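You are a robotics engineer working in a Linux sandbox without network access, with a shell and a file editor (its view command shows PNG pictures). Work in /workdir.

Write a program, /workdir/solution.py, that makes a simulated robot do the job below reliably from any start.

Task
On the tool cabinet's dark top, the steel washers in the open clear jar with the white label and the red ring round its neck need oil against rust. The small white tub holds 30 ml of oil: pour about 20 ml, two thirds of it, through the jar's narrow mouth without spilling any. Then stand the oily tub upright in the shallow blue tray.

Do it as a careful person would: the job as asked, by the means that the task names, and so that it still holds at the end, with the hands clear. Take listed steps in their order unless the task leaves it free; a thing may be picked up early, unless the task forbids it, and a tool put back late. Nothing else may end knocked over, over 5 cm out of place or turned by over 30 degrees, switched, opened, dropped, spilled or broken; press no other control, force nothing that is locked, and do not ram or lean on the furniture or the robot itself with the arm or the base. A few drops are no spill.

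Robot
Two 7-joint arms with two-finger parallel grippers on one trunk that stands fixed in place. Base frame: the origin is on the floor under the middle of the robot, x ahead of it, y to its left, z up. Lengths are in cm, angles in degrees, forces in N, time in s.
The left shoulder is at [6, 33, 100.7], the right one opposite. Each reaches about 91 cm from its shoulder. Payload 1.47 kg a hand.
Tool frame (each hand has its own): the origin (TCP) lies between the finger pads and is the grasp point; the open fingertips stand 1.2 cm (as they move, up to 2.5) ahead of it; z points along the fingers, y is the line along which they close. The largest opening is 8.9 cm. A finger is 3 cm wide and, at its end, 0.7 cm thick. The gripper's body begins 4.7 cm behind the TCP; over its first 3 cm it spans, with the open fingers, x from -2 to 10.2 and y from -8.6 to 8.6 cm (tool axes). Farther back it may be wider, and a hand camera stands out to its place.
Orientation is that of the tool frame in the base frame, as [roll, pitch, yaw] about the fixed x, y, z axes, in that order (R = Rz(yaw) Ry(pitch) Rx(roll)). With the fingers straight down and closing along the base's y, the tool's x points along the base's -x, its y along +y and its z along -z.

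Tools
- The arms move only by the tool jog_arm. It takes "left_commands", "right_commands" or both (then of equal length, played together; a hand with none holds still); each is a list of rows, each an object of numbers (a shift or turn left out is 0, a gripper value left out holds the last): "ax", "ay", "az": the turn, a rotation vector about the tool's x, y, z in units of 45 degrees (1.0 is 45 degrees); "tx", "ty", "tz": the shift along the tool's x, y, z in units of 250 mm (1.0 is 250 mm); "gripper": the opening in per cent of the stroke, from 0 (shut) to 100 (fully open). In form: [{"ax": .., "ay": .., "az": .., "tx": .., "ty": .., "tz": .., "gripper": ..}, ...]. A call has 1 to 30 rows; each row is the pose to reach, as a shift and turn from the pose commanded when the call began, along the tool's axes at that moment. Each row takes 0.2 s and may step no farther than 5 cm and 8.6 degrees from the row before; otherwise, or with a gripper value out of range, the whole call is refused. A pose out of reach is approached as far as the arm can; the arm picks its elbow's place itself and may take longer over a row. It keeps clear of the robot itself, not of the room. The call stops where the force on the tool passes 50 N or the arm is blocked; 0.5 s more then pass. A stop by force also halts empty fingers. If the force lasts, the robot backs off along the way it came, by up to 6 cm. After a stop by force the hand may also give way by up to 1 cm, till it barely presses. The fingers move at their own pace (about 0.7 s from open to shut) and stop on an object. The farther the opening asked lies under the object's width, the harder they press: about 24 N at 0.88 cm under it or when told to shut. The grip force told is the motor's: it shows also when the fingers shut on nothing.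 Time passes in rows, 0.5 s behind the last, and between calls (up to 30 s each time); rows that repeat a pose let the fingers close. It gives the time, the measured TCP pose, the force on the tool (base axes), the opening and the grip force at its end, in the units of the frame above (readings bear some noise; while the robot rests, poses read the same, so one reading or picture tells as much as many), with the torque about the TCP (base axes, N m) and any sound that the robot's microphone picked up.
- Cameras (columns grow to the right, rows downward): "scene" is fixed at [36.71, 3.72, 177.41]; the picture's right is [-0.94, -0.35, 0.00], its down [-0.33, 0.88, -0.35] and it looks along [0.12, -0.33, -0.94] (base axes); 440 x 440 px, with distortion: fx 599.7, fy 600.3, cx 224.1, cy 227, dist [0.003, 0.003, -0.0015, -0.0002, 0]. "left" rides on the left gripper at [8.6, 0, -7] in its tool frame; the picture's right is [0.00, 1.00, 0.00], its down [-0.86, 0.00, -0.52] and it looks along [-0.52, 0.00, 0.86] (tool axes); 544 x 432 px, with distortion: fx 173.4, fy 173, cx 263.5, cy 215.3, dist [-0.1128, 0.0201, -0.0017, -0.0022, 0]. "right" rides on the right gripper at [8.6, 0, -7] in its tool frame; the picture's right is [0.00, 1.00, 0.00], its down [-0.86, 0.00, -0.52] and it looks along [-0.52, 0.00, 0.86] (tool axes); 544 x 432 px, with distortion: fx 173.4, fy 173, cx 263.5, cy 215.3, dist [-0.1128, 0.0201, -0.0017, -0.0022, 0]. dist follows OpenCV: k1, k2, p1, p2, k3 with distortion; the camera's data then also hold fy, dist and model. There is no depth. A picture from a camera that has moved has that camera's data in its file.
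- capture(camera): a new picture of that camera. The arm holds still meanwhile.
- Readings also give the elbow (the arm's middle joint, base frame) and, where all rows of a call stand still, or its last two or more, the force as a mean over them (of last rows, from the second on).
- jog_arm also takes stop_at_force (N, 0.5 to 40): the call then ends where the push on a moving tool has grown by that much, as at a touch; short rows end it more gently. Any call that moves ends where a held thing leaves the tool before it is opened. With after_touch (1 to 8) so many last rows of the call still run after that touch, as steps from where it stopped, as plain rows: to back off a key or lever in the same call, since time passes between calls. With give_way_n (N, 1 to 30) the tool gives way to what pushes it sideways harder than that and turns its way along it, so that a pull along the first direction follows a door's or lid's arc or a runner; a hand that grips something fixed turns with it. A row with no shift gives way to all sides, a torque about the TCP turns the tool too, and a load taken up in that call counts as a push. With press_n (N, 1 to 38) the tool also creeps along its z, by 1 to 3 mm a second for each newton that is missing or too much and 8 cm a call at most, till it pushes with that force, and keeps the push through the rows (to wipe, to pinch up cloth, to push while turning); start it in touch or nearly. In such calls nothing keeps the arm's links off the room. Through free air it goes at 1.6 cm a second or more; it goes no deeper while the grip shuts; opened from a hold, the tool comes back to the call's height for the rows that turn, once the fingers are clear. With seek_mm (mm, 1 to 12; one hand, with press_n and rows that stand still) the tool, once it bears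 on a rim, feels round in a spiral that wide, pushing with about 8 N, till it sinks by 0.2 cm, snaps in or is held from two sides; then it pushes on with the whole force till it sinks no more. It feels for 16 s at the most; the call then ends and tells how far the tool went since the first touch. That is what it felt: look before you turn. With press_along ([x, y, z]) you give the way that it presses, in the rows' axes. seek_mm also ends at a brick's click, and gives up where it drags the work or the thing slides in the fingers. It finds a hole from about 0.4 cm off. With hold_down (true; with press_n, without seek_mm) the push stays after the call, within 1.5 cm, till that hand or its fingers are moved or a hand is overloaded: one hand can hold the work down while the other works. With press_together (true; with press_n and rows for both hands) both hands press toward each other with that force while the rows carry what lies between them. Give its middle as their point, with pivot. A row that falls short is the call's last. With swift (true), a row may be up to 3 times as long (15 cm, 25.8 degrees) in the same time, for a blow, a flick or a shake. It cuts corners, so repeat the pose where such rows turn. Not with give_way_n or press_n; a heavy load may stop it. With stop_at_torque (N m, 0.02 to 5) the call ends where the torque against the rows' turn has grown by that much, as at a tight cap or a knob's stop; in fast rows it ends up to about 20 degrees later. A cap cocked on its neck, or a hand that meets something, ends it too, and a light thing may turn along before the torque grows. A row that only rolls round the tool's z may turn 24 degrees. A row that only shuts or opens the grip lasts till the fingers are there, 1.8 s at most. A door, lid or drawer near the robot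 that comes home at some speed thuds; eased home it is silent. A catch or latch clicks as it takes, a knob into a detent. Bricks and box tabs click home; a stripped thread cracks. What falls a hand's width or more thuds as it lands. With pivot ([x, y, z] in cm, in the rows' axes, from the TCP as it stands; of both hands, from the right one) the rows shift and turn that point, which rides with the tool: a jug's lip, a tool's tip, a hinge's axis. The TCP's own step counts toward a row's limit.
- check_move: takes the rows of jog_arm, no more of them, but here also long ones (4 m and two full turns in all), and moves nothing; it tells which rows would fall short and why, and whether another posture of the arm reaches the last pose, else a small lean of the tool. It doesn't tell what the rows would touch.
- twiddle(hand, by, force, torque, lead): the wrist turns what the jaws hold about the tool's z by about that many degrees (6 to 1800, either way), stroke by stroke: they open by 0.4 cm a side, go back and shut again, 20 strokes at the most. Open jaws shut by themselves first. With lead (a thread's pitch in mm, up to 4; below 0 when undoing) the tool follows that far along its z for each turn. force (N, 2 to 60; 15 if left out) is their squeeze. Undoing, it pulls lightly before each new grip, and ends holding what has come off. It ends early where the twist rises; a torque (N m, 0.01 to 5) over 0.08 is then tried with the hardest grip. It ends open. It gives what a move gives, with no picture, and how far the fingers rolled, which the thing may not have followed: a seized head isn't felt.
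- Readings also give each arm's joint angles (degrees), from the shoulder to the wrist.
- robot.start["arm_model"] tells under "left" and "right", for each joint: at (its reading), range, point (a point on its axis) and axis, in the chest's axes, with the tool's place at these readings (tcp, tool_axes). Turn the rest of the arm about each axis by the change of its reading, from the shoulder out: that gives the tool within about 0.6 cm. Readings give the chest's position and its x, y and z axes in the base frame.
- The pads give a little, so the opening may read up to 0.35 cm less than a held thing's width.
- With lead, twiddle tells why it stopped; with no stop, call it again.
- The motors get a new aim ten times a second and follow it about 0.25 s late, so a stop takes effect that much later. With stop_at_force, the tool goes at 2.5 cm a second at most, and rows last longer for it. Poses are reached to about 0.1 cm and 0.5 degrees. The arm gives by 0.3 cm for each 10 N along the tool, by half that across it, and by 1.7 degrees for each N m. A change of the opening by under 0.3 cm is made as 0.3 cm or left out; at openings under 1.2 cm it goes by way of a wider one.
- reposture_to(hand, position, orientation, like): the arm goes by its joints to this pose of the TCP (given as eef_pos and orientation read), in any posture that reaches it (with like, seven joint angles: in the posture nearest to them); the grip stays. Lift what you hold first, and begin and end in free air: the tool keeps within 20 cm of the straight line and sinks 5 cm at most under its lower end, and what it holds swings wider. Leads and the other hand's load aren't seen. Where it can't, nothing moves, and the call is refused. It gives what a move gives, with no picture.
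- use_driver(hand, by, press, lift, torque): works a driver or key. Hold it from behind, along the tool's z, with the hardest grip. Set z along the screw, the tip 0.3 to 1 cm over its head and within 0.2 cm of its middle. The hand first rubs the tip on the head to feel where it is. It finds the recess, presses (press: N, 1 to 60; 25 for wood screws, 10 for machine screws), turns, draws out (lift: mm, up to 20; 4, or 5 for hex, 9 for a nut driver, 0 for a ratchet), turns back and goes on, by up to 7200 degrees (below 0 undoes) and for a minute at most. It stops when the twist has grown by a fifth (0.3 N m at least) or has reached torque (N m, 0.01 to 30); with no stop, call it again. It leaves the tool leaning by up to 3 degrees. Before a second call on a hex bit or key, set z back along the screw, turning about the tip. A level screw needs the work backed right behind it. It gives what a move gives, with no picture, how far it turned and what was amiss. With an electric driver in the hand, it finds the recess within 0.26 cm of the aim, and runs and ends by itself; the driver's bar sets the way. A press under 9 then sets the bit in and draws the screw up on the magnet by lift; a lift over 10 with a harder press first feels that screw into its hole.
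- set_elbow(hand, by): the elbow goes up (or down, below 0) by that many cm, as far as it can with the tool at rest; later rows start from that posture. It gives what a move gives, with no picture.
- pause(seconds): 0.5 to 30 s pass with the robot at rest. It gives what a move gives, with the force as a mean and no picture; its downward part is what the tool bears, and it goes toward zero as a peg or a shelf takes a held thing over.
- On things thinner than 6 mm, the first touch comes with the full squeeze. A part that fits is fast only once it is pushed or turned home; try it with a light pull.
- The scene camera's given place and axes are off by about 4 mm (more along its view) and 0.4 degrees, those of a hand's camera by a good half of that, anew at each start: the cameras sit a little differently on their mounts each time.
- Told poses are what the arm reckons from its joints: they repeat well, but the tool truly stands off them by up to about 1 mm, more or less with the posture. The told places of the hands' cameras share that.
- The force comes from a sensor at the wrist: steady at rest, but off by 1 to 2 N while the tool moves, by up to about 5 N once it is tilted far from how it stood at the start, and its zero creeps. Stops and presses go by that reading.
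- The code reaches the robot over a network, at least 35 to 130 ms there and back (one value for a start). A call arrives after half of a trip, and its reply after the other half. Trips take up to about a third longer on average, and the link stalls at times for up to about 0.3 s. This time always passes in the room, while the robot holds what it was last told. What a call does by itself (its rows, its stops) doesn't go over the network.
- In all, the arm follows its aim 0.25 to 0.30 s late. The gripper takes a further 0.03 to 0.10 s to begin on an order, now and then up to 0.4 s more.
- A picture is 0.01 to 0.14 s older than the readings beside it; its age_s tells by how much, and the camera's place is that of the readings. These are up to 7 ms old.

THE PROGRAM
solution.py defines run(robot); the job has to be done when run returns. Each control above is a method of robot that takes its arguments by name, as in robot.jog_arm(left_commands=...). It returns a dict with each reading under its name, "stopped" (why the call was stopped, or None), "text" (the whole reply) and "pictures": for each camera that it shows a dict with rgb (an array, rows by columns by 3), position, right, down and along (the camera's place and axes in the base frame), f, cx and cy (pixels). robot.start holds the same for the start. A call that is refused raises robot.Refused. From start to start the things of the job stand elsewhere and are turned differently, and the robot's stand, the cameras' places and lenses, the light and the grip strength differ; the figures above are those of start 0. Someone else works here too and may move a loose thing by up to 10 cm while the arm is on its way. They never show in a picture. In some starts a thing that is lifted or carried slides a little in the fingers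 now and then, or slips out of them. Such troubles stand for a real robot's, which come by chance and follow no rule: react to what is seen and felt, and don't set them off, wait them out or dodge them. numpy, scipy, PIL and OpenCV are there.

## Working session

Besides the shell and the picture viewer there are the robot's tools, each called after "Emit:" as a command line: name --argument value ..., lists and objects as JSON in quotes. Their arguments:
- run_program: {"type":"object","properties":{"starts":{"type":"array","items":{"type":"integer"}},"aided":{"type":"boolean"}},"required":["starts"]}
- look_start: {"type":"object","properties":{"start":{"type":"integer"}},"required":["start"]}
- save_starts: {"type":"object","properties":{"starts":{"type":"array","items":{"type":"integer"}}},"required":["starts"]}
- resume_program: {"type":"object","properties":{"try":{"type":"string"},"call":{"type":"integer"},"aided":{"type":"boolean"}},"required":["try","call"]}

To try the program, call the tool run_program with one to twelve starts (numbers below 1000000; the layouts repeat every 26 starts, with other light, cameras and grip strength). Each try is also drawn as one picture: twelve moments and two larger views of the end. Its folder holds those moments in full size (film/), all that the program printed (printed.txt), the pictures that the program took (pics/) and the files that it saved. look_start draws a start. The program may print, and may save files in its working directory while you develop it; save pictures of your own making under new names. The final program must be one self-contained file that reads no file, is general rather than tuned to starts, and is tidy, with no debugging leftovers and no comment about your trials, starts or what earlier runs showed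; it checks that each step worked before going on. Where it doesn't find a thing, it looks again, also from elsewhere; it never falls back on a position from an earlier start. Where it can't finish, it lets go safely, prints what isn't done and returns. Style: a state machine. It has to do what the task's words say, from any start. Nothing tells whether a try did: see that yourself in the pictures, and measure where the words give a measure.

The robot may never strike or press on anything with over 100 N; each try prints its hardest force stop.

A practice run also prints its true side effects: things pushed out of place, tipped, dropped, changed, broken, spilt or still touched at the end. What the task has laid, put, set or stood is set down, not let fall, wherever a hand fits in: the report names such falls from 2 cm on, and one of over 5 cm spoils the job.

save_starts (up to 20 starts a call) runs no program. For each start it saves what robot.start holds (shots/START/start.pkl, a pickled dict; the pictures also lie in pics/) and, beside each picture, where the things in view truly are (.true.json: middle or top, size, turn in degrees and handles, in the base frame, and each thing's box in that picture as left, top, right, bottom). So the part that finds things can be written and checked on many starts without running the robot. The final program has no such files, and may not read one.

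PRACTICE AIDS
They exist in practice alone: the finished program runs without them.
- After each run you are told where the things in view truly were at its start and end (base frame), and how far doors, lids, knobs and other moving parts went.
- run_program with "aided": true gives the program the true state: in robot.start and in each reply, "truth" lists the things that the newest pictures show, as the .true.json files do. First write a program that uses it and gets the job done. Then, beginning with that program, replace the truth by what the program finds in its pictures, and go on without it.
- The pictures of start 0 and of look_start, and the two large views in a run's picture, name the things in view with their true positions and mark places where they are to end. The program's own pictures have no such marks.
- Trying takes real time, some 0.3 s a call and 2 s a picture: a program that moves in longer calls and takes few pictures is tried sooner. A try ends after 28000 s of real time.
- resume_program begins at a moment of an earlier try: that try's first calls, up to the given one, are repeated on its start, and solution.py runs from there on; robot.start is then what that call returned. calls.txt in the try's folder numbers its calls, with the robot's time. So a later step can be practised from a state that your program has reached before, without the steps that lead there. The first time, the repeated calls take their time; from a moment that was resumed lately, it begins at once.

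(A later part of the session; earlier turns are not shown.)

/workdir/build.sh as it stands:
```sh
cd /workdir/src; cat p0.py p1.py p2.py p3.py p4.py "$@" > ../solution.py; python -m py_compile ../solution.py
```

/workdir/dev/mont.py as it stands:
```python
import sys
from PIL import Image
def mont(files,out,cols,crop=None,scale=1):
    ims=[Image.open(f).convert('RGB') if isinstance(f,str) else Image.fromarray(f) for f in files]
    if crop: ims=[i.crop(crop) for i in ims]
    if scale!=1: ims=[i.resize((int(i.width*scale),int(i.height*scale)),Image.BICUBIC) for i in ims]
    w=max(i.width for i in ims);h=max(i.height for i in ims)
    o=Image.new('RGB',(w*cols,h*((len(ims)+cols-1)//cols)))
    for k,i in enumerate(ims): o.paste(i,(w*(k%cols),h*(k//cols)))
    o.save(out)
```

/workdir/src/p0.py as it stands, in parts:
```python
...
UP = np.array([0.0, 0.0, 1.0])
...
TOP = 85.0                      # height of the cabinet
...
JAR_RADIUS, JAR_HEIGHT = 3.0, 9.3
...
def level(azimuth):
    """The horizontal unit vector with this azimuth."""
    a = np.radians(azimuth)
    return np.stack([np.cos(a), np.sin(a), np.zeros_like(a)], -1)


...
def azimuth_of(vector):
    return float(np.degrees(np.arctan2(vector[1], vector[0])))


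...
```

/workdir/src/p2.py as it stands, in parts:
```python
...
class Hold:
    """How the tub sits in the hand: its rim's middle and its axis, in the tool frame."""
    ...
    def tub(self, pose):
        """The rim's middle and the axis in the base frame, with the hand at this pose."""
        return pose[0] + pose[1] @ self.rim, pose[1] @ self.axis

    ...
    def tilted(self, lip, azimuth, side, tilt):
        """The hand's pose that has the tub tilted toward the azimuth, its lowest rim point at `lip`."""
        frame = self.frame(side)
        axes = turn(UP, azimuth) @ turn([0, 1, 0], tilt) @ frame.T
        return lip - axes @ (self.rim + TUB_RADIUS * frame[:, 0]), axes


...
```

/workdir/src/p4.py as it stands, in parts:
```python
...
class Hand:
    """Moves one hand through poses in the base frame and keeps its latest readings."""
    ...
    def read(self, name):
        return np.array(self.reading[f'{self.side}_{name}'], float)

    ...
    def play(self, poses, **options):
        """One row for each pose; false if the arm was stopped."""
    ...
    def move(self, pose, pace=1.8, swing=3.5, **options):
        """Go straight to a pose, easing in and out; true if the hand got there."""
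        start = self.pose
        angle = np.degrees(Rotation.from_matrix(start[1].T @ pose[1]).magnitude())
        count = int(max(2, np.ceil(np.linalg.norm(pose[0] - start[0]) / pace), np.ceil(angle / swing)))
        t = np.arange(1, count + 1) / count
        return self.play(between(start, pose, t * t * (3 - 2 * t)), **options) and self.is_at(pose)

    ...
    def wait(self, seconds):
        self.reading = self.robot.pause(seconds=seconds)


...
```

Emit:
run_program --starts '[112,113,114,115,116,117,118,119]' --aided true

```text
start 112: the program ran to its end; ended at 71 s after 41 calls; force stops 0; side effects: washer tub is still touched; picture: runs/029_start112/film.png
truly, at the start (base frame, cm): tub middle [52.3, -29.3, 87.2], turned 16.0 degrees; washer jar middle [52.6, -3.4, 89.6], turned -90.0 degrees; parts tray middle [65.8, -16.9, 85.9], turned -98.0 degrees; spray bottle trigger middle [69.0, -30.5, 107.5], turned to -0.0 degrees (shut 0.0, open 20.0); washer middle [51.6, -2.8, 85.5], turned -90.0 degrees; washer middle [52.6, -4.5, 85.5], turned -90.0 degrees; washer middle [53.6, -2.8, 85.5], turned -90.0 degrees; jar lid middle [61.0, 2.0, 85.7], turned -90.0 degrees
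truly, at the end (base frame, cm): tub middle [50.0, -0.4, 98.5], turned -31.0 degrees; washer jar middle [52.6, -3.4, 89.6], turned -90.0 degrees; parts tray middle [65.8, -16.9, 85.9], turned -98.0 degrees; jar lid middle [61.0, 2.0, 85.7], turned -90.0 degrees; supply amps knob middle [73.8, 8.9, 91.0], turned to -45.0 degrees (shut -45.0, open 45.0); top tool cabinet drawer middle [58.8, -10.0, 75.3], slid to 0.0 (shut 0.0, open 37.5); supply volts knob middle [73.8, 15.1, 91.0], turned to -45.0 degrees (shut -45.0, open 45.0); supply power switch middle [74.7, 16.8, 87.5], turned to -14.0 degrees (shut -14.0, open 14.0); bench power supply middle [81.9, 12.0, 92.3], turned -90.0 degrees; sponge middle [77.2, -22.0, 86.6]; second tool cabinet drawer middle [58.8, -10.0, 64.4], slid to 0.0 (shut 0.0, open 37.5); spray bottle middle [70.2, -34.0, 98.5], turned -70.0 degrees; bench power supply cord middle [89.8, -4.0, 89.4]
truly, parts that move: spray bottle trigger turns from 0 (shut) to 20 (open) degrees: -0 at the start, -0 to -0 on the way, -0 at the end; top tool cabinet drawer slides from 0 (shut) to 375 (open) mm: 0 at the start, 0 to 0 on the way, 0 at the end; supply amps knob turns from -45 (shut) to 45 (open) degrees: -45 at the start, -45 to -45 on the way, -45 at the end; supply volts knob turns from -45 (shut) to 45 (open) degrees: -45 at the start, -45 to -45 on the way, -45 at the end; supply power switch turns from -14 (shut) to 14 (open) degrees: -14 at the start, -14 to -14 on the way, -14 at the end; second tool cabinet drawer slides from 0 (shut) to 375 (open) mm: 0 at the start, 0 to 0 on the way, 0 at the end; third tool cabinet drawer slides from 0 (shut) to 375 (open) mm: 0 at the start, 0 to 0 on the way, 0 at the end
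EXP (0.3, 0, 0, 1) True fill 29.7 9.6 tilt 33
survey reach grasp lift search carry aim pour

start 113: the program ran to its end; ended at 67 s after 41 calls; force stops 0; side effects: washer tub is still touched; picture: runs/029_start113/film.png
truly, at the start (base frame, cm): tub middle [66.9, -37.8, 87.2], turned -24.0 degrees; washer jar middle [66.7, -27.8, 89.6], turned 108.0 degrees; parts tray middle [65.4, -12.8, 85.9], turned -112.0 degrees; jar lid middle [66.0, 2.0, 85.7], turned -90.0 degrees
truly, at the end (base frame, cm): tub middle [65.8, -24.3, 98.5], turned -119.0 degrees; washer jar middle [66.7, -27.8, 89.6], turned 108.0 degrees; parts tray middle [65.4, -12.8, 85.9], turned -112.0 degrees; spray bottle middle [82.0, -28.8, 98.5], turned -70.0 degrees; sponge middle [89.0, -16.7, 86.6]; top tool cabinet drawer middle [63.8, -10.0, 75.3], slid to 0.0 (shut 0.0, open 37.5); jar lid middle [66.0, 2.0, 85.7], turned -90.0 degrees; bench power supply cord middle [94.8, -4.0, 89.4]; supply amps knob middle [78.8, 8.9, 91.0], turned to -45.0 degrees (shut -45.0, open 45.0); second tool cabinet drawer middle [63.8, -10.0, 64.4], slid to 0.0 (shut 0.0, open 37.5); supply volts knob middle [78.8, 15.1, 91.0], turned to -45.0 degrees (shut -45.0, open 45.0); bench power supply middle [86.9, 12.0, 92.3], turned -90.0 degrees
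truly, parts that move: top tool cabinet drawer slides from 0 (shut) to 375 (open) mm: 0 at the start, 0 to 0 on the way, 0 at the end; supply amps knob turns from -45 (shut) to 45 (open) degrees: -45 at the start, -45 to -45 on the way, -45 at the end; spray bottle trigger turns from 0 (shut) to 20 (open) degrees: -0 at the start, -0 to -0 on the way, -0 at the end; supply volts knob turns from -45 (shut) to 45 (open) degrees: -45 at the start, -45 to -45 on the way, -45 at the end; supply power switch turns from -14 (shut) to 14 (open) degrees: -14 at the start, -14 to -14 on the way, -14 at the end; second tool cabinet drawer slides from 0 (shut) to 375 (open) mm: 0 at the start, 0 to 0 on the way, 0 at the end
EXP (0.6, 0, 0, 1) True fill 29.0 8.5 tilt 34
survey reach grasp lift search carry aim pour

start 114: the program ran to its end; ended at 66 s after 41 calls; force stops 0; side effects: washer tub is still touched; picture: runs/029_start114/film.png
truly, at the start (base frame, cm): tub middle [50.1, -22.6, 87.2], turned 19.0 degrees; washer jar middle [63.1, -18.0, 89.6], turned -19.0 degrees; parts tray middle [75.7, -6.3, 85.9], turned 94.0 degrees; jar lid middle [61.0, 2.0, 85.7], turned -90.0 degrees
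truly, at the end (base frame, cm): tub middle [61.8, -15.0, 98.6], turned -55.0 degrees; washer jar middle [63.1, -18.0, 89.6], turned -19.0 degrees; parts tray middle [75.7, -6.3, 85.9], turned 94.0 degrees; jar lid middle [61.0, 2.0, 85.7], turned -90.0 degrees; spray bottle trigger middle [79.8, -30.5, 107.5], turned to -0.0 degrees (shut 0.0, open 20.0); top tool cabinet drawer middle [58.8, -10.0, 75.3], slid to 0.0 (shut 0.0, open 37.5); spray bottle middle [81.0, -34.0, 98.5], turned -70.0 degrees; supply amps knob middle [73.8, 8.9, 91.0], turned to -45.0 degrees (shut -45.0, open 45.0); sponge middle [87.6, -21.9, 86.6]; bench power supply plug middle [92.5, -7.0, 103.0], turned -90.0 degrees; bench power supply cord middle [89.8, -4.0, 89.4]; supply volts knob middle [73.8, 15.1, 91.0], turned to -45.0 degrees (shut -45.0, open 45.0); bench power supply middle [81.9, 12.0, 92.3], turned -90.0 degrees; second tool cabinet drawer middle [58.8, -10.0, 64.4], slid to 0.0 (shut 0.0, open 37.5); supply power switch middle [74.7, 16.8, 87.5], turned to -14.0 degrees (shut -14.0, open 14.0)
truly, parts that move: spray bottle trigger turns from 0 (shut) to 20 (open) degrees: -0 at the start, -0 to -0 on the way, -0 at the end; top tool cabinet drawer slides from 0 (shut) to 375 (open) mm: 0 at the start, 0 to 0 on the way, 0 at the end; supply amps knob turns from -45 (shut) to 45 (open) degrees: -45 at the start, -45 to -45 on the way, -45 at the end; supply volts knob turns from -45 (shut) to 45 (open) degrees: -45 at the start, -45 to -45 on the way, -45 at the end; supply power switch turns from -14 (shut) to 14 (open) degrees: -14 at the start, -14 to -14 on the way, -14 at the end; second tool cabinet drawer slides from 0 (shut) to 375 (open) mm: 0 at the start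, 0 to 0 on the way, 0 at the end; third tool cabinet drawer slides from 0 (shut) to 375 (open) mm: 0 at the start, 0 to 0 on the way, 0 at the end
EXP (0.9, 0, 0, 1) True fill 27.3 None tilt 33
survey reach grasp lift search carry aim pour

start 115: the program ran to its end; ended at 92 s after 59 calls; force stops 0; side effects: spilled 2 ml, and the words allow no drop; washer tub is still touched; something was spilt; picture: runs/029_start115/film.png
truly, at the start (base frame, cm): tub middle [61.1, -41.2, 87.2], turned 169.0 degrees; washer jar middle [52.5, -14.1, 89.6], turned -6.0 degrees; parts tray middle [69.6, -17.5, 85.9], turned 105.0 degrees; washer middle [52.0, -13.0, 85.5], turned -6.0 degrees; washer middle [51.8, -15.0, 85.5], turned -6.0 degrees; washer middle [53.6, -14.2, 85.5], turned -6.0 degrees; jar lid middle [61.0, -3.0, 85.7], turned -90.0 degrees
truly, at the end (base frame, cm): tub middle [53.3, -17.9, 99.1], turned -35.0 degrees; washer jar middle [52.5, -14.1, 89.6], turned -6.0 degrees; parts tray middle [69.6, -17.5, 85.9], turned 105.0 degrees; jar lid middle [61.0, -3.0, 85.7], turned -90.0 degrees; top tool cabinet drawer middle [58.8, -15.0, 75.3], slid to 0.0 (shut 0.0, open 37.5); supply amps knob middle [73.8, 3.9, 91.0], turned to -45.0 degrees (shut -45.0, open 45.0); spray bottle trigger middle [79.9, -35.5, 107.5], turned to -0.0 degrees (shut 0.0, open 20.0); supply volts knob middle [73.8, 10.1, 91.0], turned to -45.0 degrees (shut -45.0, open 45.0); spray bottle middle [81.1, -39.0, 98.5], turned -70.0 degrees; second tool cabinet drawer middle [58.8, -15.0, 64.4], slid to 0.0 (shut 0.0, open 37.5); sponge middle [86.3, -27.1, 86.6]; supply power switch middle [74.7, 11.8, 87.5], turned to -14.0 degrees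 (shut -14.0, open 14.0); bench power supply middle [81.9, 7.0, 92.3], turned -90.0 degrees; bench power supply cord middle [89.8, -9.0, 89.4]
truly, parts that move: spray bottle trigger turns from 0 (shut) to 20 (open) degrees: -0 at the start, -0 to -0 on the way, -0 at the end; top tool cabinet drawer slides from 0 (shut) to 375 (open) mm: 0 at the start, 0 to 0 on the way, 0 at the end; supply amps knob turns from -45 (shut) to 45 (open) degrees: -45 at the start, -45 to -45 on the way, -45 at the end; supply volts knob turns from -45 (shut) to 45 (open) degrees: -45 at the start, -45 to -45 on the way, -45 at the end; supply power switch turns from -14 (shut) to 14 (open) degrees: -14 at the start, -14 to -14 on the way, -14 at the end; second tool cabinet drawer slides from 0 (shut) to 375 (open) mm: 0 at the start, 0 to 0 on the way, 0 at the end; third tool cabinet drawer slides from 0 (shut) to 375 (open) mm: 0 at the start, 0 to 0 on the way, 0 at the end
The fingers are empty. If the tub fell, oil may be spilt.
EXP (0.3, 0, 0.6, 1) True fill 27.4 10.1 tilt 30
survey reach grasp lift recover reach grasp lift search carry aim pour

start 116: the program ran to its end; ended at 66 s after 41 calls; force stops 0; side effects: washer tub is still touched; picture: runs/029_start116/film.png
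truly, at the start (base frame, cm): tub middle [61.4, -36.6, 87.2], turned 106.0 degrees; washer jar middle [71.6, -16.2, 89.6], turned 76.0 degrees; parts tray middle [83.9, -10.2, 85.9], turned 103.0 degrees; jar lid middle [66.0, 2.0, 85.7], turned -90.0 degrees
truly, at the end (base frame, cm): tub middle [70.1, -11.4, 98.7], turned 84.0 degrees; washer jar middle [71.6, -16.2, 89.6], turned 76.0 degrees; parts tray middle [83.9, -10.2, 85.9], turned 103.0 degrees; jar lid middle [66.0, 2.0, 85.7], turned -90.0 degrees; supply amps knob middle [78.8, 8.9, 91.0], turned to -45.0 degrees (shut -45.0, open 45.0); top tool cabinet drawer middle [63.8, -10.0, 75.3], slid to 0.0 (shut 0.0, open 37.5); sponge middle [89.0, -24.7, 86.6]; bench power supply plug middle [97.5, -7.0, 103.0], turned -90.0 degrees; spray bottle middle [82.0, -36.7, 98.5], turned -70.0 degrees; bench power supply cord middle [94.8, -4.0, 89.4]; supply volts knob middle [78.8, 15.1, 91.0], turned to -45.0 degrees (shut -45.0, open 45.0); bench power supply middle [86.9, 12.0, 92.3], turned -90.0 degrees; supply power switch middle [79.7, 16.8, 87.5], turned to -14.0 degrees (shut -14.0, open 14.0); second tool cabinet drawer middle [63.8, -10.0, 64.4], slid to 0.0 (shut 0.0, open 37.5)
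truly, parts that move: spray bottle trigger turns from 0 (shut) to 20 (open) degrees: -0 at the start, -0 to -0 on the way, -0 at the end; top tool cabinet drawer slides from 0 (shut) to 375 (open) mm: 0 at the start, 0 to 0 on the way, 0 at the end; supply amps knob turns from -45 (shut) to 45 (open) degrees: -45 at the start, -45 to -45 on the way, -45 at the end; supply volts knob turns from -45 (shut) to 45 (open) degrees: -45 at the start, -45 to -45 on the way, -45 at the end; supply power switch turns from -14 (shut) to 14 (open) degrees: -14 at the start, -14 to -14 on the way, -14 at the end; second tool cabinet drawer slides from 0 (shut) to 375 (open) mm: 0 at the start, 0 to 0 on the way, 0 at the end; third tool cabinet drawer slides from 0 (shut) to 375 (open) mm: 0 at the start, 0 to 0 on the way, 0 at the end
EXP (-0.9, 0, 0, 1) True fill 29.8 None tilt 34
survey reach grasp lift search carry aim pour

start 117: the program ran to its end; ended at 68 s after 41 calls; force stops 0; side effects: washer tub is still touched; picture: runs/029_start117/film.png
truly, at the start (base frame, cm): tub middle [69.1, -30.2, 87.2], turned -106.0 degrees; washer jar middle [65.2, -19.6, 89.6], turned 22.0 degrees; parts tray middle [81.9, -13.4, 85.9], turned 90.0 degrees; jar lid middle [66.0, 2.0, 85.7], turned -90.0 degrees
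truly, at the end (base frame, cm): tub middle [63.6, -24.7, 98.5], turned -63.0 degrees; washer jar middle [65.2, -19.6, 89.6], turned 22.0 degrees; parts tray middle [81.9, -13.4, 85.9], turned 90.0 degrees; spray bottle trigger middle [85.1, -30.5, 107.5], turned to -0.0 degrees (shut 0.0, open 20.0); spray bottle middle [86.3, -34.0, 98.5], turned -70.0 degrees; top tool cabinet drawer middle [63.8, -10.0, 75.3], slid to 0.0 (shut 0.0, open 37.5); jar lid middle [66.0, 2.0, 85.7], turned -90.0 degrees; sponge middle [91.4, -23.6, 86.6]; bench power supply plug middle [97.5, -7.0, 103.0], turned -90.0 degrees; supply amps knob middle [78.8, 8.9, 91.0], turned to -45.0 degrees (shut -45.0, open 45.0); second tool cabinet drawer middle [63.8, -10.0, 64.4], slid to 0.0 (shut 0.0, open 37.5); bench power supply cord middle [94.8, -4.0, 89.4]; supply volts knob middle [78.8, 15.1, 91.0], turned to -45.0 degrees (shut -45.0, open 45.0); bench power supply middle [86.9, 12.0, 92.3], turned -90.0 degrees
truly, parts that move: spray bottle trigger turns from 0 (shut) to 20 (open) degrees: -0 at the start, -0 to -0 on the way, -0 at the end; top tool cabinet drawer slides from 0 (shut) to 375 (open) mm: 0 at the start, 0 to 0 on the way, 0 at the end; supply amps knob turns from -45 (shut) to 45 (open) degrees: -45 at the start, -45 to -45 on the way, -45 at the end; supply volts knob turns from -45 (shut) to 45 (open) degrees: -45 at the start, -45 to -45 on the way, -45 at the end; supply power switch turns from -14 (shut) to 14 (open) degrees: -14 at the start, -14 to -14 on the way, -14 at the end; second tool cabinet drawer slides from 0 (shut) to 375 (open) mm: 0 at the start, 0 to 0 on the way, 0 at the end; third tool cabinet drawer slides from 0 (shut) to 375 (open)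 mm: 0 at the start, 0 to 0 on the way, 0 at the end
EXP (-1.2, 0, 0, 1) True fill 29.4 9.7 tilt 32
survey reach grasp lift search carry aim pour

start 118: the program ran to its end; ended at 103 s after 63 calls; force stops 0; side effects: washer tub is still touched; picture: runs/029_start118/film.png
truly, at the start (base frame, cm): tub middle [59.5, -37.5, 87.2], turned 27.0 degrees; washer jar middle [54.1, -5.8, 89.6], turned -88.0 degrees; parts tray middle [72.0, -7.1, 85.9], turned -78.0 degrees; washer middle [53.1, -5.3, 85.5], turned -88.0 degrees; washer middle [55.1, -5.2, 85.5], turned -88.0 degrees; washer middle [54.1, -7.0, 85.5], turned -88.0 degrees; jar lid middle [61.0, 2.0, 85.7], turned -90.0 degrees; spray bottle trigger middle [75.8, -27.4, 107.5], turned to -0.0 degrees (shut 0.0, open 20.0)
truly, at the end (base frame, cm): tub middle [54.0, -11.5, 98.5], turned 162.0 degrees; washer jar middle [54.1, -5.8, 89.6], turned -88.0 degrees; parts tray middle [72.0, -7.1, 85.9], turned -78.0 degrees; jar lid middle [61.0, 2.0, 85.7], turned -90.0 degrees; top tool cabinet drawer middle [58.8, -10.0, 75.3], slid to 0.0 (shut 0.0, open 37.5); supply amps knob middle [73.8, 8.9, 91.0], turned to -45.0 degrees (shut -45.0, open 45.0); spray bottle middle [77.0, -30.9, 98.5], turned -70.0 degrees; supply volts knob middle [73.8, 15.1, 91.0], turned to -45.0 degrees (shut -45.0, open 45.0); sponge middle [84.0, -18.8, 86.6]; second tool cabinet drawer middle [58.8, -10.0, 64.4], slid to 0.0 (shut 0.0, open 37.5); supply power switch middle [74.7, 16.8, 87.5], turned to -14.0 degrees (shut -14.0, open 14.0); bench power supply middle [81.9, 12.0, 92.3], turned -90.0 degrees; bench power supply cord middle [89.8, -4.0, 89.4]; bench power supply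 plug middle [92.5, -7.0, 103.0], turned -90.0 degrees
truly, parts that move: spray bottle trigger turns from 0 (shut) to 20 (open) degrees: -0 at the start, -0 to -0 on the way, -0 at the end; top tool cabinet drawer slides from 0 (shut) to 375 (open) mm: 0 at the start, 0 to 0 on the way, 0 at the end; supply amps knob turns from -45 (shut) to 45 (open) degrees: -45 at the start, -45 to -45 on the way, -45 at the end; supply volts knob turns from -45 (shut) to 45 (open) degrees: -45 at the start, -45 to -45 on the way, -45 at the end; supply power switch turns from -14 (shut) to 14 (open) degrees: -14 at the start, -14 to -14 on the way, -14 at the end; second tool cabinet drawer slides from 0 (shut) to 375 (open) mm: 0 at the start, 0 to 0 on the way, 0 at the end; third tool cabinet drawer slides from 0 (shut) to 375 (open) mm: 0 at the start, 0 to 0 on the way, 0 at the end
EXP (-1.5, 0, 0, 1) True fill 30.5 12.5 tilt 31
survey reach grasp lift recover reach grasp lift search carry aim pour

start 119: the program ran to its end; ended at 77 s after 45 calls; force stops 0; side effects: washer tub is still touched; picture: runs/029_start119/film.png
truly, at the start (base frame, cm): tub middle [55.8, -21.9, 87.2], turned 1.0 degrees; washer jar middle [59.6, 11.1, 89.6], turned 119.0 degrees; parts tray middle [78.1, -5.6, 85.9], turned -115.0 degrees; washer middle [59.0, 10.1, 85.5], turned 120.0 degrees; washer middle [59.0, 12.1, 85.5], turned 120.0 degrees; washer middle [60.7, 11.1, 85.5], turned 120.0 degrees; jar lid middle [66.0, 2.0, 85.7], turned -90.0 degrees
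truly, at the end (base frame, cm): tub middle [63.9, 6.9, 98.5], turned 107.0 degrees; washer jar middle [59.6, 11.1, 89.6], turned 120.0 degrees; parts tray middle [78.1, -5.6, 85.9], turned -115.0 degrees; jar lid middle [66.0, 2.0, 85.7], turned -90.0 degrees; supply amps knob middle [78.8, 8.9, 91.0], turned to -45.0 degrees (shut -45.0, open 45.0); supply volts knob middle [78.8, 15.1, 91.0], turned to -45.0 degrees (shut -45.0, open 45.0); supply power switch middle [79.7, 16.8, 87.5], turned to -14.0 degrees (shut -14.0, open 14.0); bench power supply middle [86.9, 12.0, 92.3], turned -90.0 degrees; top tool cabinet drawer middle [63.8, -10.0, 75.3], slid to 0.0 (shut 0.0, open 37.5); bench power supply cord middle [94.8, -4.0, 89.4]; bench power supply plug middle [97.5, -7.0, 103.0], turned -90.0 degrees; nail brush middle [57.0, 38.0, 75.7], turned 0.0 degrees; second tool cabinet drawer middle [63.8, -10.0, 64.4], slid to 0.0 (shut 0.0, open 37.5); alcohol pot lid middle [69.7, 44.1, 83.4], turned to -0.0 degrees (shut 0.0, open 120.0); alcohol pot dish middle [70.0, 44.0, 82.7], slid to -0.0 (shut 0.0, open 0.4); alcohol pot middle [70.0, 44.0, 78.6], turned -100.0 degrees
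truly, parts that move: spray bottle trigger turns from 0 (shut) to 20 (open) degrees: -0 at the start, -0 to -0 on the way, -0 at the end; top tool cabinet drawer slides from 0 (shut) to 375 (open) mm: 0 at the start, 0 to 0 on the way, 0 at the end; supply amps knob turns from -45 (shut) to 45 (open) degrees: -45 at the start, -45 to -45 on the way, -45 at the end; supply volts knob turns from -45 (shut) to 45 (open) degrees: -45 at the start, -45 to -45 on the way, -45 at the end; supply power switch turns from -14 (shut) to 14 (open) degrees: -14 at the start, -14 to -14 on the way, -14 at the end; second tool cabinet drawer slides from 0 (shut) to 375 (open) mm: 0 at the start, 0 to 0 on the way, 0 at the end; third tool cabinet drawer slides from 0 (shut) to 375 (open) mm: 0 at the start, 0 to 0 on the way, 0 at the end; alcohol pot lid turns from 0 (shut) to 120 (open) degrees: -0 at the start, -0 to -0 on the way, -0 at the end
EXP (-1.8, 0, 0, 1) True fill 29.9 9.0 tilt 32
survey reach grasp lift search carry aim pour
```

```bash
cd /workdir; python - <<'E'
import sys; sys.path.insert(0,'dev')
from mont import mont
import numpy as np
from PIL import Image
def g(f): return (255*(np.array(Image.open(f).convert('RGB'))/255.)**0.6).astype(np.uint8)
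fs=[g('runs/%s_start104/pics/%03d_right.png'%(r,i)) for r in('027','028') for i in (38,42,50)]
mont(fs,'/tmp/m.png',3,crop=(180,130,350,330),scale=3.2)
fs=[g('runs/%s_start104/film/%s'%(r,f)) for r in('027','028') for f in sorted(__import__('os').listdir('runs/%s_start104/film'%r))[7:10]]
print(fs[0].shape)
mont(fs,'/tmp/m2.png',3,crop=(90,210,290,400),scale=2.6)
E
diff <(cut -d' ' -f2- runs/027_start104/calls.txt) <(cut -d' ' -f2- runs/028_start104/calls.txt) -y | sed -n 20,46p
```

```text
(400, 640, 3)
28.5 s capture						      |	27.9 s capture
30.1 s jog_arm						      |	29.2 s jog_arm
33.3 s jog_arm						      |	32.5 s jog_arm
34.9 s pause						      |	34.1 s pause
35.0 s capture						      |	34.1 s capture
35.3 s capture						      |	34.4 s capture
35.5 s capture						      |	34.6 s capture
37.6 s jog_arm						      |	36.9 s jog_arm
39.2 s pause						      |	38.4 s pause
39.3 s capture						      |	38.5 s capture
46.2 s jog_arm						      |	45.4 s jog_arm
48.0 s jog_arm						      |	47.2 s jog_arm
50.1 s pause						      |	49.3 s pause
50.2 s capture						      |	49.4 s capture
51.6 s jog_arm						      |	50.8 s jog_arm
53.7 s pause						      |	52.9 s pause
53.8 s capture						      |	52.9 s capture
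60.8 s jog_arm						      |	59.7 s jog_arm
64.3 s pause						      |	63.4 s pause
							      >	66.4 s jog_arm
67.4 s jog_arm							67.4 s jog_arm
68.5 s jog_arm						      |	69.5 s pause
70.5 s pause						      |	69.6 s capture
70.6 s capture						      |	76.2 s jog_arm
77.3 s jog_arm						      |	76.3 s capture
77.4 s capture						      |	76.6 s capture
77.6 s capture						      |	80.2 s jog_arm
```

View /tmp/m.png

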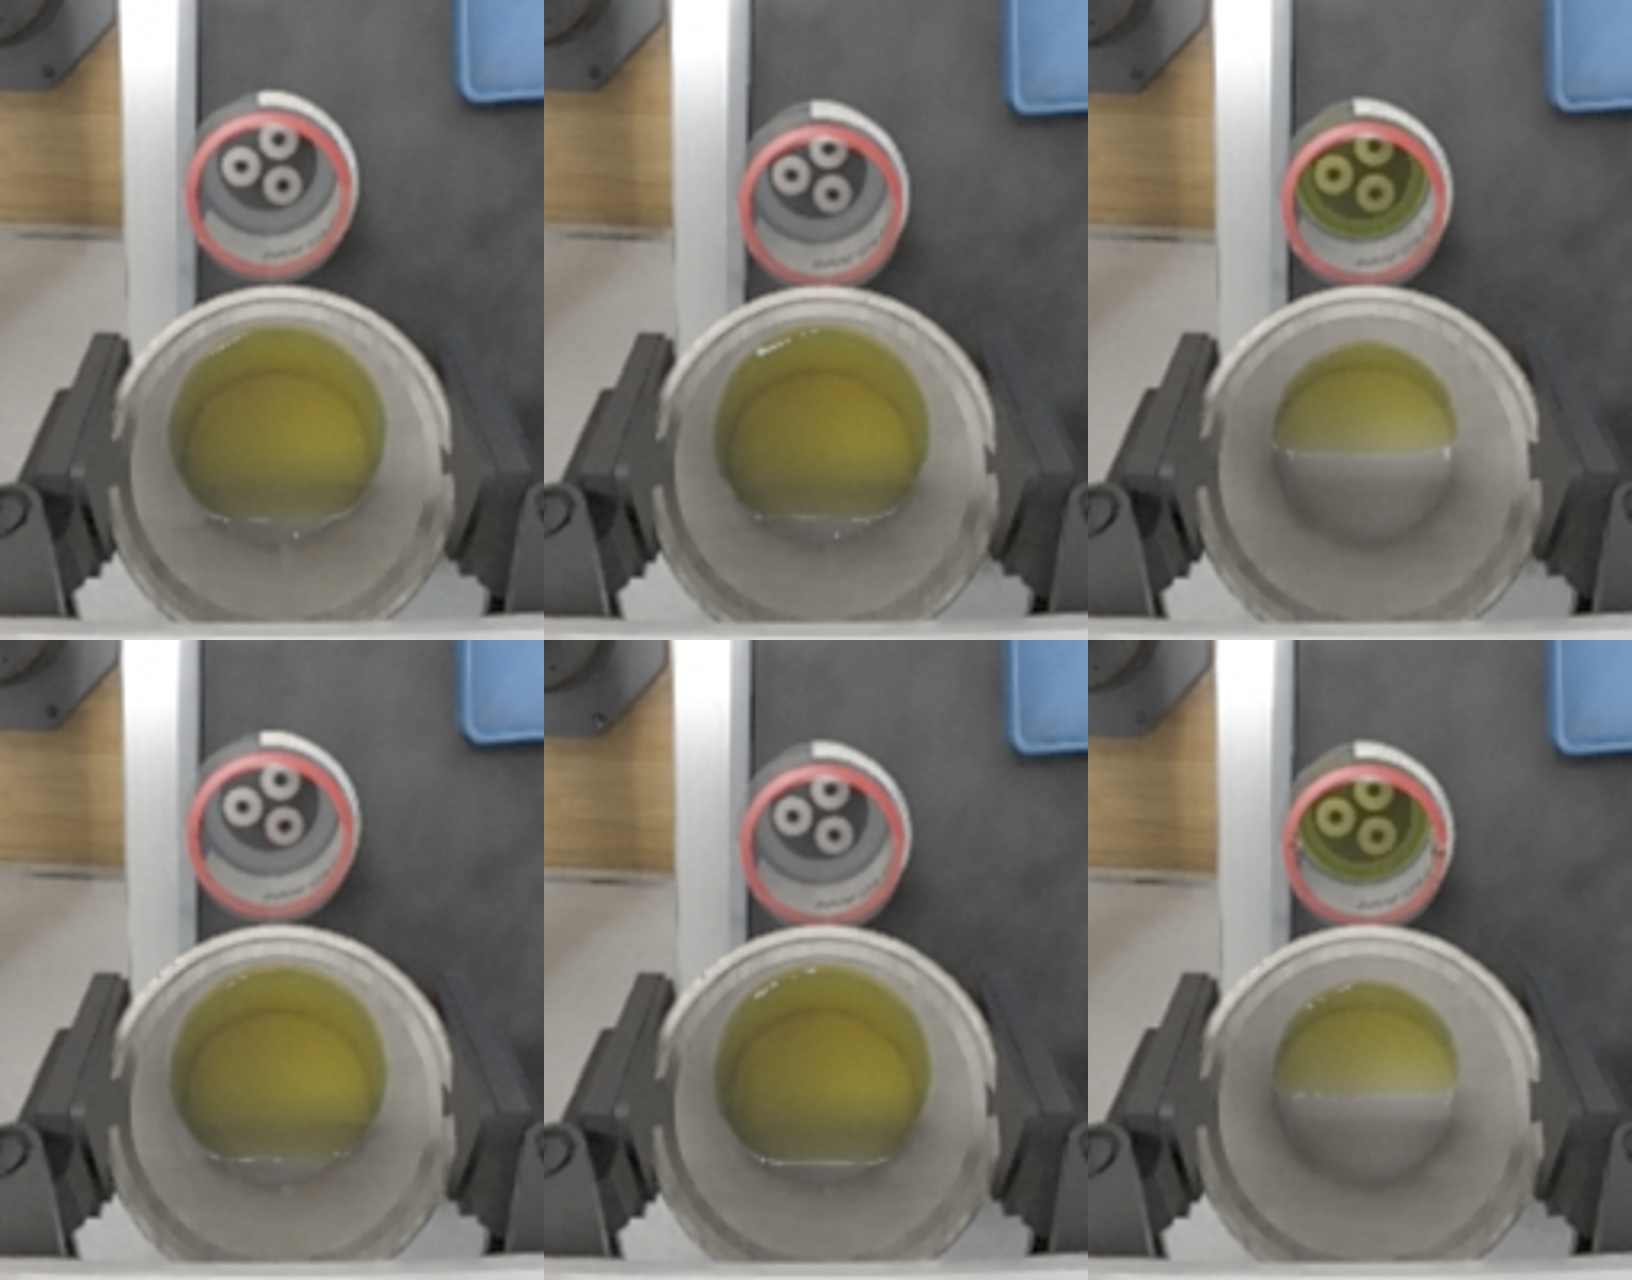

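View /tmp/m2.png

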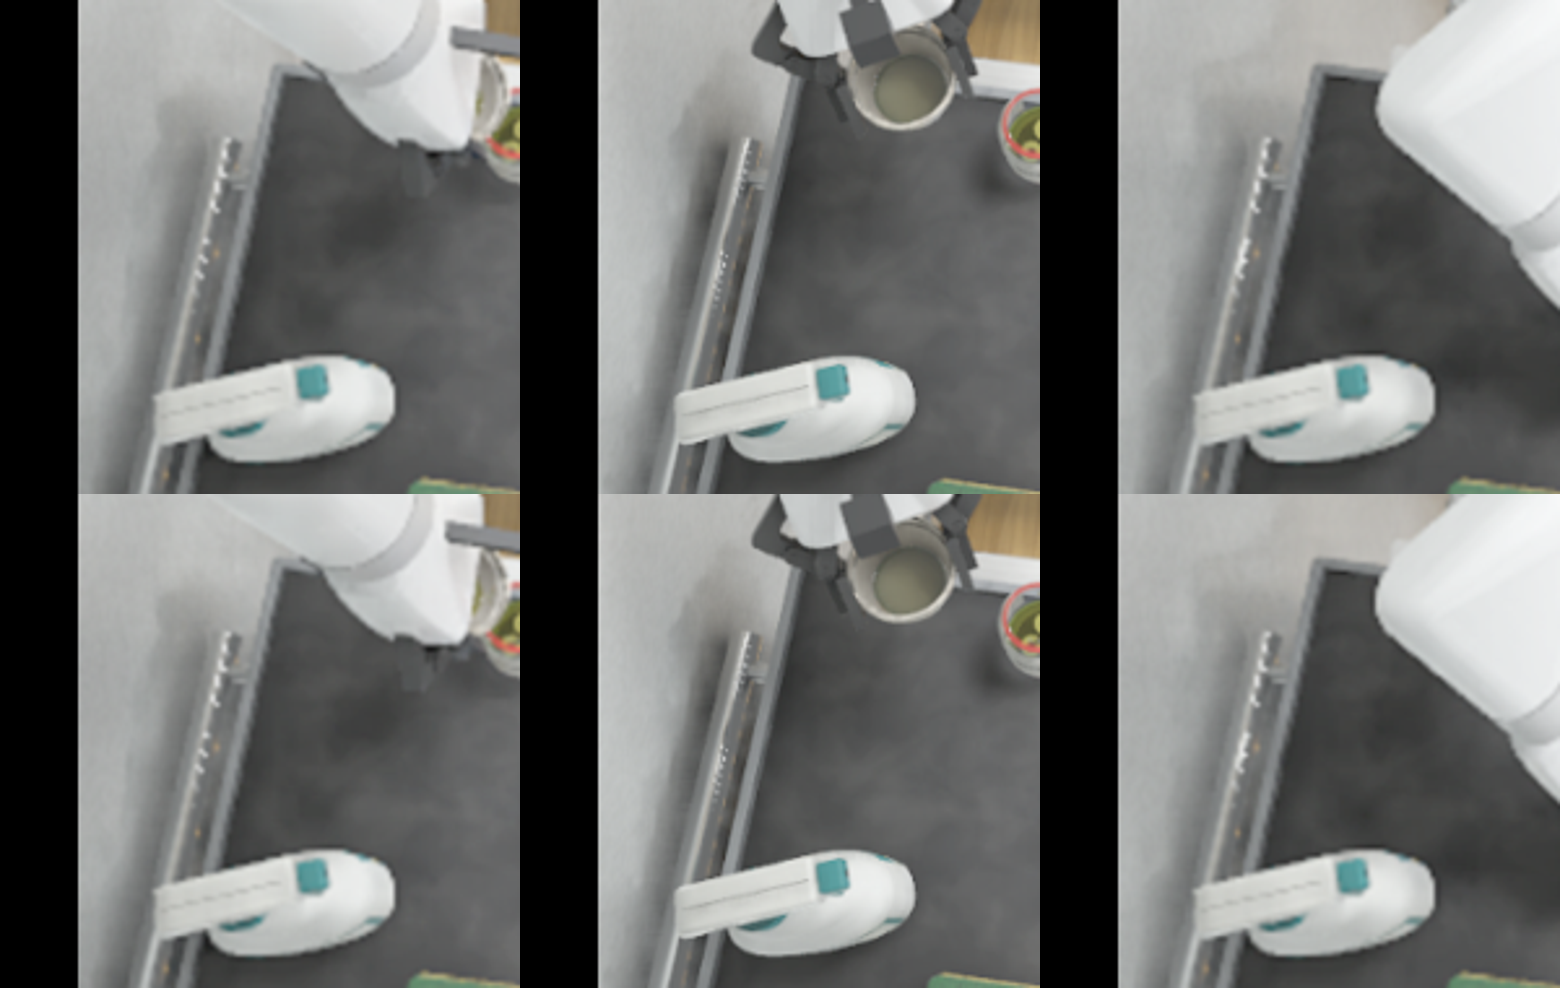

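```bash
cd /workdir; printf 'def run(robot):\n    robot.pause(seconds=1)\n' > solution.py
```

```text
(no output)
```

Emit:
resume_program --try "027_start104" --call 36

```text
start 104: the program ran to its end; ended at 55 s after 1 calls; force stops 0; side effects: washer tub is still touched; picture: runs/030_start104/film.png
truly, at the start (base frame, cm): tub middle [57.0, -33.5, 87.2], turned 166.0 degrees; washer jar middle [49.9, -22.6, 89.6], turned 68.0 degrees; parts tray middle [62.0, -11.3, 85.9], turned -82.0 degrees; spray bottle trigger middle [69.5, -30.5, 107.5], turned to -0.0 degrees (shut 0.0, open 20.0); washer middle [48.8, -22.8, 85.5], turned 68.0 degrees; washer middle [50.6, -23.5, 85.5], turned 68.0 degrees; washer middle [50.3, -21.5, 85.5], turned 68.0 degrees; jar lid middle [61.0, 2.0, 85.7], turned -90.0 degrees; spray bottle middle [70.7, -34.0, 98.5], turned -70.0 degrees
truly, at the end (base frame, cm): tub middle [50.1, -26.9, 99.2], turned -131.0 degrees; washer jar middle [49.9, -22.6, 89.6], turned 68.0 degrees; parts tray middle [62.0, -11.3, 85.9], turned -82.0 degrees; washer middle [50.6, -23.5, 85.5], turned 68.0 degrees; washer middle [48.8, -22.8, 85.5], turned 68.0 degrees; washer middle [50.3, -21.5, 85.5], turned 68.0 degrees; spray bottle middle [70.7, -34.0, 98.5], turned -70.0 degrees; top tool cabinet drawer middle [58.8, -10.0, 75.3], slid to 0.0 (shut 0.0, open 37.5); sponge middle [77.7, -22.0, 86.6]; jar lid middle [61.0, 2.0, 85.7], turned -90.0 degrees; second tool cabinet drawer middle [58.8, -10.0, 64.4], slid to 0.0 (shut 0.0, open 37.5); supply amps knob middle [73.8, 8.9, 91.0], turned to -45.0 degrees (shut -45.0, open 45.0)
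truly, parts that move: spray bottle trigger turns from 0 (shut) to 20 (open) degrees: -0 at the start, -0 to -0 on the way, -0 at the end; top tool cabinet drawer slides from 0 (shut) to 375 (open) mm: 0 at the start, 0 to 0 on the way, 0 at the end; supply amps knob turns from -45 (shut) to 45 (open) degrees: -45 at the start, -45 to -45 on the way, -45 at the end; supply volts knob turns from -45 (shut) to 45 (open) degrees: -45 at the start, -45 to -45 on the way, -45 at the end; supply power switch turns from -14 (shut) to 14 (open) degrees: -14 at the start, -14 to -14 on the way, -14 at the end; second tool cabinet drawer slides from 0 (shut) to 375 (open) mm: 0 at the start, 0 to 0 on the way, 0 at the end; third tool cabinet drawer slides from 0 (shut) to 375 (open) mm: 0 at the start, 0 to 0 on the way, 0 at the end
```

Emit:
resume_program --try "027_start104" --call 38

```text
start 104: the program ran to its end; ended at 66 s after 1 calls; force stops 0; side effects: washer tub tipped; spilled 1 ml, and the words allow no drop; washer tub is still touched; picture: runs/031_start104/film.png
truly, at the start (base frame, cm): tub middle [57.0, -33.5, 87.2], turned 166.0 degrees; washer jar middle [49.9, -22.6, 89.6], turned 68.0 degrees; parts tray middle [62.0, -11.3, 85.9], turned -82.0 degrees; spray bottle trigger middle [69.5, -30.5, 107.5], turned to -0.0 degrees (shut 0.0, open 20.0); washer middle [48.8, -22.8, 85.5], turned 68.0 degrees; washer middle [50.6, -23.5, 85.5], turned 68.0 degrees; washer middle [50.3, -21.5, 85.5], turned 68.0 degrees; jar lid middle [61.0, 2.0, 85.7], turned -90.0 degrees; spray bottle middle [70.7, -34.0, 98.5], turned -70.0 degrees
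truly, at the end (base frame, cm): tub middle [50.1, -26.0, 99.4], turned -146.0 degrees; washer jar middle [49.9, -22.6, 89.6], turned 68.0 degrees; parts tray middle [62.0, -11.3, 85.9], turned -82.0 degrees; spray bottle trigger middle [69.5, -30.5, 107.5], turned to -0.0 degrees (shut 0.0, open 20.0); spray bottle middle [70.7, -34.0, 98.5], turned -70.0 degrees; top tool cabinet drawer middle [58.8, -10.0, 75.3], slid to 0.0 (shut 0.0, open 37.5); sponge middle [77.7, -22.0, 86.6]; jar lid middle [61.0, 2.0, 85.7], turned -90.0 degrees; second tool cabinet drawer middle [58.8, -10.0, 64.4], slid to 0.0 (shut 0.0, open 37.5); supply amps knob middle [73.8, 8.9, 91.0], turned to -45.0 degrees (shut -45.0, open 45.0)
truly, parts that move: spray bottle trigger turns from 0 (shut) to 20 (open) degrees: -0 at the start, -0 to -0 on the way, -0 at the end; top tool cabinet drawer slides from 0 (shut) to 375 (open) mm: 0 at the start, 0 to 0 on the way, 0 at the end; second tool cabinet drawer slides from 0 (shut) to 375 (open) mm: 0 at the start, 0 to 0 on the way, 0 at the end; supply amps knob turns from -45 (shut) to 45 (open) degrees: -45 at the start, -45 to -45 on the way, -45 at the end
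```

```bash
cd /workdir; tail -12 runs/029_start115/calls.txt | tr '\n' ';'; cat > src/dev_res.py <<'E'

np.set_printoptions(precision=2, suppress=True, linewidth=200)
def run(robot):
    P = eval(open('/workdir/src/table.txt').read())
    hand = Hand(robot, 'right')
    if P is None: robot.pause(seconds=1); return
    r = robot.capture(camera='right'); hand.reading = {**robot.start, **r}
    T = {t['name']: t for t in r['truth']}
    p = hand.pose; ax = Hold().axis
    hold = Hold(p[1].T @ (np.array(T['tub']['centre']) - p[0]) + 2.25 * ax, ax)
    az = azimuth_of(hold.tub(p)[1]); jar = np.r_[T['washer jar']['centre'][:2], TOP]
    def pose(t):
        h = max(P.get('low', 2.4), P.get('a', 0.8) + P.get('b', 2.2) / np.tan(np.radians(t))) + P.get('up', 0)
        return hold.tilted(jar + (JAR_HEIGHT + h) * UP + P.get('fwd', 0) * level(az) + P.get('side', 0) * level(az + 90), az, 0, t)
    hand.move(pose(33), pace=0.3, swing=1); hand.wait(1.5)
    t0 = hand.reading['time_s']; j0 = hand.read('joint angles')
    n = int(np.ceil(29 / P.get('step', 1)))
    ok = hand.play([pose(t) for t in np.linspace(33, 62, n + 1)[1:]])
    print(P, ok, 'dt %.1f' % (hand.reading['time_s'] - t0), j0, hand.read('joint angles'), hand.read('force'))
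    hand.wait(3)
    hand.play([pose(t) for t in np.linspace(62, 33, 13)[1:]])
E
echo None > src/table.txt; sh build.sh dev_res.py
```

```text
48 70.5 s jog_arm;49 72.6 s pause;50 72.7 s capture;51 73.1 s capture;52 74.2 s jog_arm;53 76.3 s pause;54 83.0 s jog_arm;55 86.6 s pause;56 86.6 s capture;57 89.8 s jog_arm;58 91.9 s pause;59 92.0 s capture;
```

Emit:
resume_program --try "029_start115" --call 53

```text
start 115: the program ran to its end; ended at 78 s after 1 calls; force stops 0; side effects: spilled 2 ml, and the words allow no drop; washer tub is still touched; something was spilt; picture: runs/032_start115/film.png
truly, at the start (base frame, cm): tub middle [61.1, -41.2, 87.2], turned 169.0 degrees; washer jar middle [52.5, -14.1, 89.6], turned -6.0 degrees; parts tray middle [69.6, -17.5, 85.9], turned 105.0 degrees; washer middle [52.0, -13.0, 85.5], turned -6.0 degrees; washer middle [51.8, -15.0, 85.5], turned -6.0 degrees; washer middle [53.6, -14.2, 85.5], turned -6.0 degrees; jar lid middle [61.0, -3.0, 85.7], turned -90.0 degrees
truly, at the end (base frame, cm): tub middle [53.3, -17.9, 99.1], turned -33.0 degrees; washer jar middle [52.5, -14.1, 89.6], turned -6.0 degrees; parts tray middle [69.6, -17.5, 85.9], turned 105.0 degrees; washer middle [51.8, -15.0, 85.5], turned -6.0 degrees; washer middle [53.6, -14.2, 85.5], turned -6.0 degrees; washer middle [52.0, -13.0, 85.5], turned -6.0 degrees; jar lid middle [61.0, -3.0, 85.7], turned -90.0 degrees; top tool cabinet drawer middle [58.8, -15.0, 75.3], slid to 0.0 (shut 0.0, open 37.5); supply amps knob middle [73.8, 3.9, 91.0], turned to -45.0 degrees (shut -45.0, open 45.0); spray bottle trigger middle [79.9, -35.5, 107.5], turned to -0.0 degrees (shut 0.0, open 20.0); supply volts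 knob middle [73.8, 10.1, 91.0], turned to -45.0 degrees (shut -45.0, open 45.0); spray bottle middle [81.1, -39.0, 98.5], turned -70.0 degrees; second tool cabinet drawer middle [58.8, -15.0, 64.4], slid to 0.0 (shut 0.0, open 37.5); sponge middle [86.3, -27.1, 86.6]; supply power switch middle [74.7, 11.8, 87.5], turned to -14.0 degrees (shut -14.0, open 14.0); bench power supply middle [81.9, 7.0, 92.3], turned -90.0 degrees
truly, parts that move: spray bottle trigger turns from 0 (shut) to 20 (open) degrees: -0 at the start, -0 to -0 on the way, -0 at the end; top tool cabinet drawer slides from 0 (shut) to 375 (open) mm: 0 at the start, 0 to 0 on the way, 0 at the end; supply amps knob turns from -45 (shut) to 45 (open) degrees: -45 at the start, -45 to -45 on the way, -45 at the end; supply volts knob turns from -45 (shut) to 45 (open) degrees: -45 at the start, -45 to -45 on the way, -45 at the end; supply power switch turns from -14 (shut) to 14 (open) degrees: -14 at the start, -14 to -14 on the way, -14 at the end; second tool cabinet drawer slides from 0 (shut) to 375 (open) mm: 0 at the start, 0 to 0 on the way, 0 at the end; third tool cabinet drawer slides from 0 (shut) to 375 (open) mm: 0 at the start, 0 to 0 on the way, 0 at the end
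```

```bash
cd /workdir; echo "dict(fwd=0.6,up=0.7)" > src/table.txt
```

```text
(no output)
```

Emit:
resume_program --try "027_start104" --call 36 --aided true

```text
start 104: the program ran to its end; ended at 70 s after 6 calls; force stops 0; side effects: washer tub is still touched; picture: runs/033_start104/film.png
truly, at the start (base frame, cm): tub middle [57.0, -33.5, 87.2], turned 166.0 degrees; washer jar middle [49.9, -22.6, 89.6], turned 68.0 degrees; parts tray middle [62.0, -11.3, 85.9], turned -82.0 degrees; spray bottle trigger middle [69.5, -30.5, 107.5], turned to -0.0 degrees (shut 0.0, open 20.0); washer middle [48.8, -22.8, 85.5], turned 68.0 degrees; washer middle [50.6, -23.5, 85.5], turned 68.0 degrees; washer middle [50.3, -21.5, 85.5], turned 68.0 degrees; jar lid middle [61.0, 2.0, 85.7], turned -90.0 degrees; spray bottle middle [70.7, -34.0, 98.5], turned -70.0 degrees
truly, at the end (base frame, cm): tub middle [50.1, -26.1, 99.2], turned -130.0 degrees; washer jar middle [49.9, -22.6, 89.6], turned 68.0 degrees; parts tray middle [62.0, -11.3, 85.9], turned -82.0 degrees; spray bottle trigger middle [69.5, -30.5, 107.5], turned to -0.0 degrees (shut 0.0, open 20.0); spray bottle middle [70.7, -34.0, 98.5], turned -70.0 degrees; top tool cabinet drawer middle [58.8, -10.0, 75.3], slid to 0.0 (shut 0.0, open 37.5); sponge middle [77.7, -22.0, 86.6]; jar lid middle [61.0, 2.0, 85.7], turned -90.0 degrees; second tool cabinet drawer middle [58.8, -10.0, 64.4], slid to 0.0 (shut 0.0, open 37.5); supply amps knob middle [73.8, 8.9, 91.0], turned to -45.0 degrees (shut -45.0, open 45.0)
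truly, parts that move: spray bottle trigger turns from 0 (shut) to 20 (open) degrees: -0 at the start, -0 to -0 on the way, -0 at the end; top tool cabinet drawer slides from 0 (shut) to 375 (open) mm: 0 at the start, 0 to 0 on the way, 0 at the end; second tool cabinet drawer slides from 0 (shut) to 375 (open) mm: 0 at the start, 0 to 0 on the way, 0 at the end; supply amps knob turns from -45 (shut) to 45 (open) degrees: -45 at the start, -45 to -45 on the way, -45 at the end
{'fwd': 0.6, 'up': 0.7} True dt 6.4 [-13.3  -6.3  17.1 118.3  15.   68.2 -95. ] [ -7.9  -1.8  27.  113.8 -16.1  73.7 -68.9] [ 0.4  0.4 -0.1]
```

```bash
cd /workdir; cat > solution.py <<'E'
def run(robot):
    print(robot.start['text'][:1500])
E
```

```text
(no output)
```

Emit:
resume_program --try "027_start104" --call 37

```text
start 104: the program ran to its end; ended at 61 s after 0 calls; force stops 0; side effects: washer tub tipped; spilled 1 ml, and the words allow no drop; washer tub is still touched; picture: runs/034_start104/film.png
truly, at the start (base frame, cm): tub middle [57.0, -33.5, 87.2], turned 166.0 degrees; washer jar middle [49.9, -22.6, 89.6], turned 68.0 degrees; parts tray middle [62.0, -11.3, 85.9], turned -82.0 degrees; spray bottle trigger middle [69.5, -30.5, 107.5], turned to -0.0 degrees (shut 0.0, open 20.0); washer middle [48.8, -22.8, 85.5], turned 68.0 degrees; washer middle [50.6, -23.5, 85.5], turned 68.0 degrees; washer middle [50.3, -21.5, 85.5], turned 68.0 degrees; jar lid middle [61.0, 2.0, 85.7], turned -90.0 degrees; spray bottle middle [70.7, -34.0, 98.5], turned -70.0 degrees
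truly, at the end (base frame, cm): tub middle [50.1, -26.0, 99.4], turned -146.0 degrees; washer jar middle [49.9, -22.6, 89.6], turned 68.0 degrees; parts tray middle [62.0, -11.3, 85.9], turned -82.0 degrees; spray bottle trigger middle [69.5, -30.5, 107.5], turned to -0.0 degrees (shut 0.0, open 20.0); spray bottle middle [70.7, -34.0, 98.5], turned -70.0 degrees; top tool cabinet drawer middle [58.8, -10.0, 75.3], slid to 0.0 (shut 0.0, open 37.5); sponge middle [77.7, -22.0, 86.6]; jar lid middle [61.0, 2.0, 85.7], turned -90.0 degrees; second tool cabinet drawer middle [58.8, -10.0, 64.4], slid to 0.0 (shut 0.0, open 37.5); supply amps knob middle [73.8, 8.9, 91.0], turned to -45.0 degrees (shut -45.0, open 45.0)
truly, parts that move: spray bottle trigger turns from 0 (shut) to 20 (open) degrees: -0 at the start, -0 to -0 on the way, -0 at the end; top tool cabinet drawer slides from 0 (shut) to 375 (open) mm: 0 at the start, 0 to 0 on the way, 0 at the end; second tool cabinet drawer slides from 0 (shut) to 375 (open) mm: 0 at the start, 0 to 0 on the way, 0 at the end; supply amps knob turns from -45 (shut) to 45 (open) degrees: -45 at the start, -45 to -45 on the way, -45 at the end
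time_s: 60.8
left_eef_pos: [32.0, 31.99, 119.99]
left_orientation: [179.9, 0.0, -179.9]
left_force: [0.3, -0.3, -0.1]
left_ft_torque: [0.05, 0.05, 0.01]
left_finger_gap: 8.87
left_finger_force: 0.1
left_joint angles: [38.1, -38.2, -18.6, 108.2, -12.0, 108.2, -160.4]
left_elbow: [-4.09, 43.11, 126.8]
right_eef_pos: [49.98, -24.45, 99.85]
right_orientation: [179.9, 16.6, 92.7]
right_force: [0.5, 0.2, 0.1]
right_ft_torque: [-0.01, 0.07, -0.02]
right_finger_gap: 6.67
right_finger_force: 26.5
right_joint angles: [-8.4, -2.4, 26.8, 114.6, -15.7, 72.7, -69.0]
right_elbow: [9.71, -31.19, 130.18]
right joints allow a turn about the tool's z of: [240.0, -100.0]
chest position: [-0.0, 0.0, 100.69]
chest axes: [[1.0, 0.0, 0.0], [0.0, 1.0, 0.0], [0.0, 0.0, 1.0]]
```

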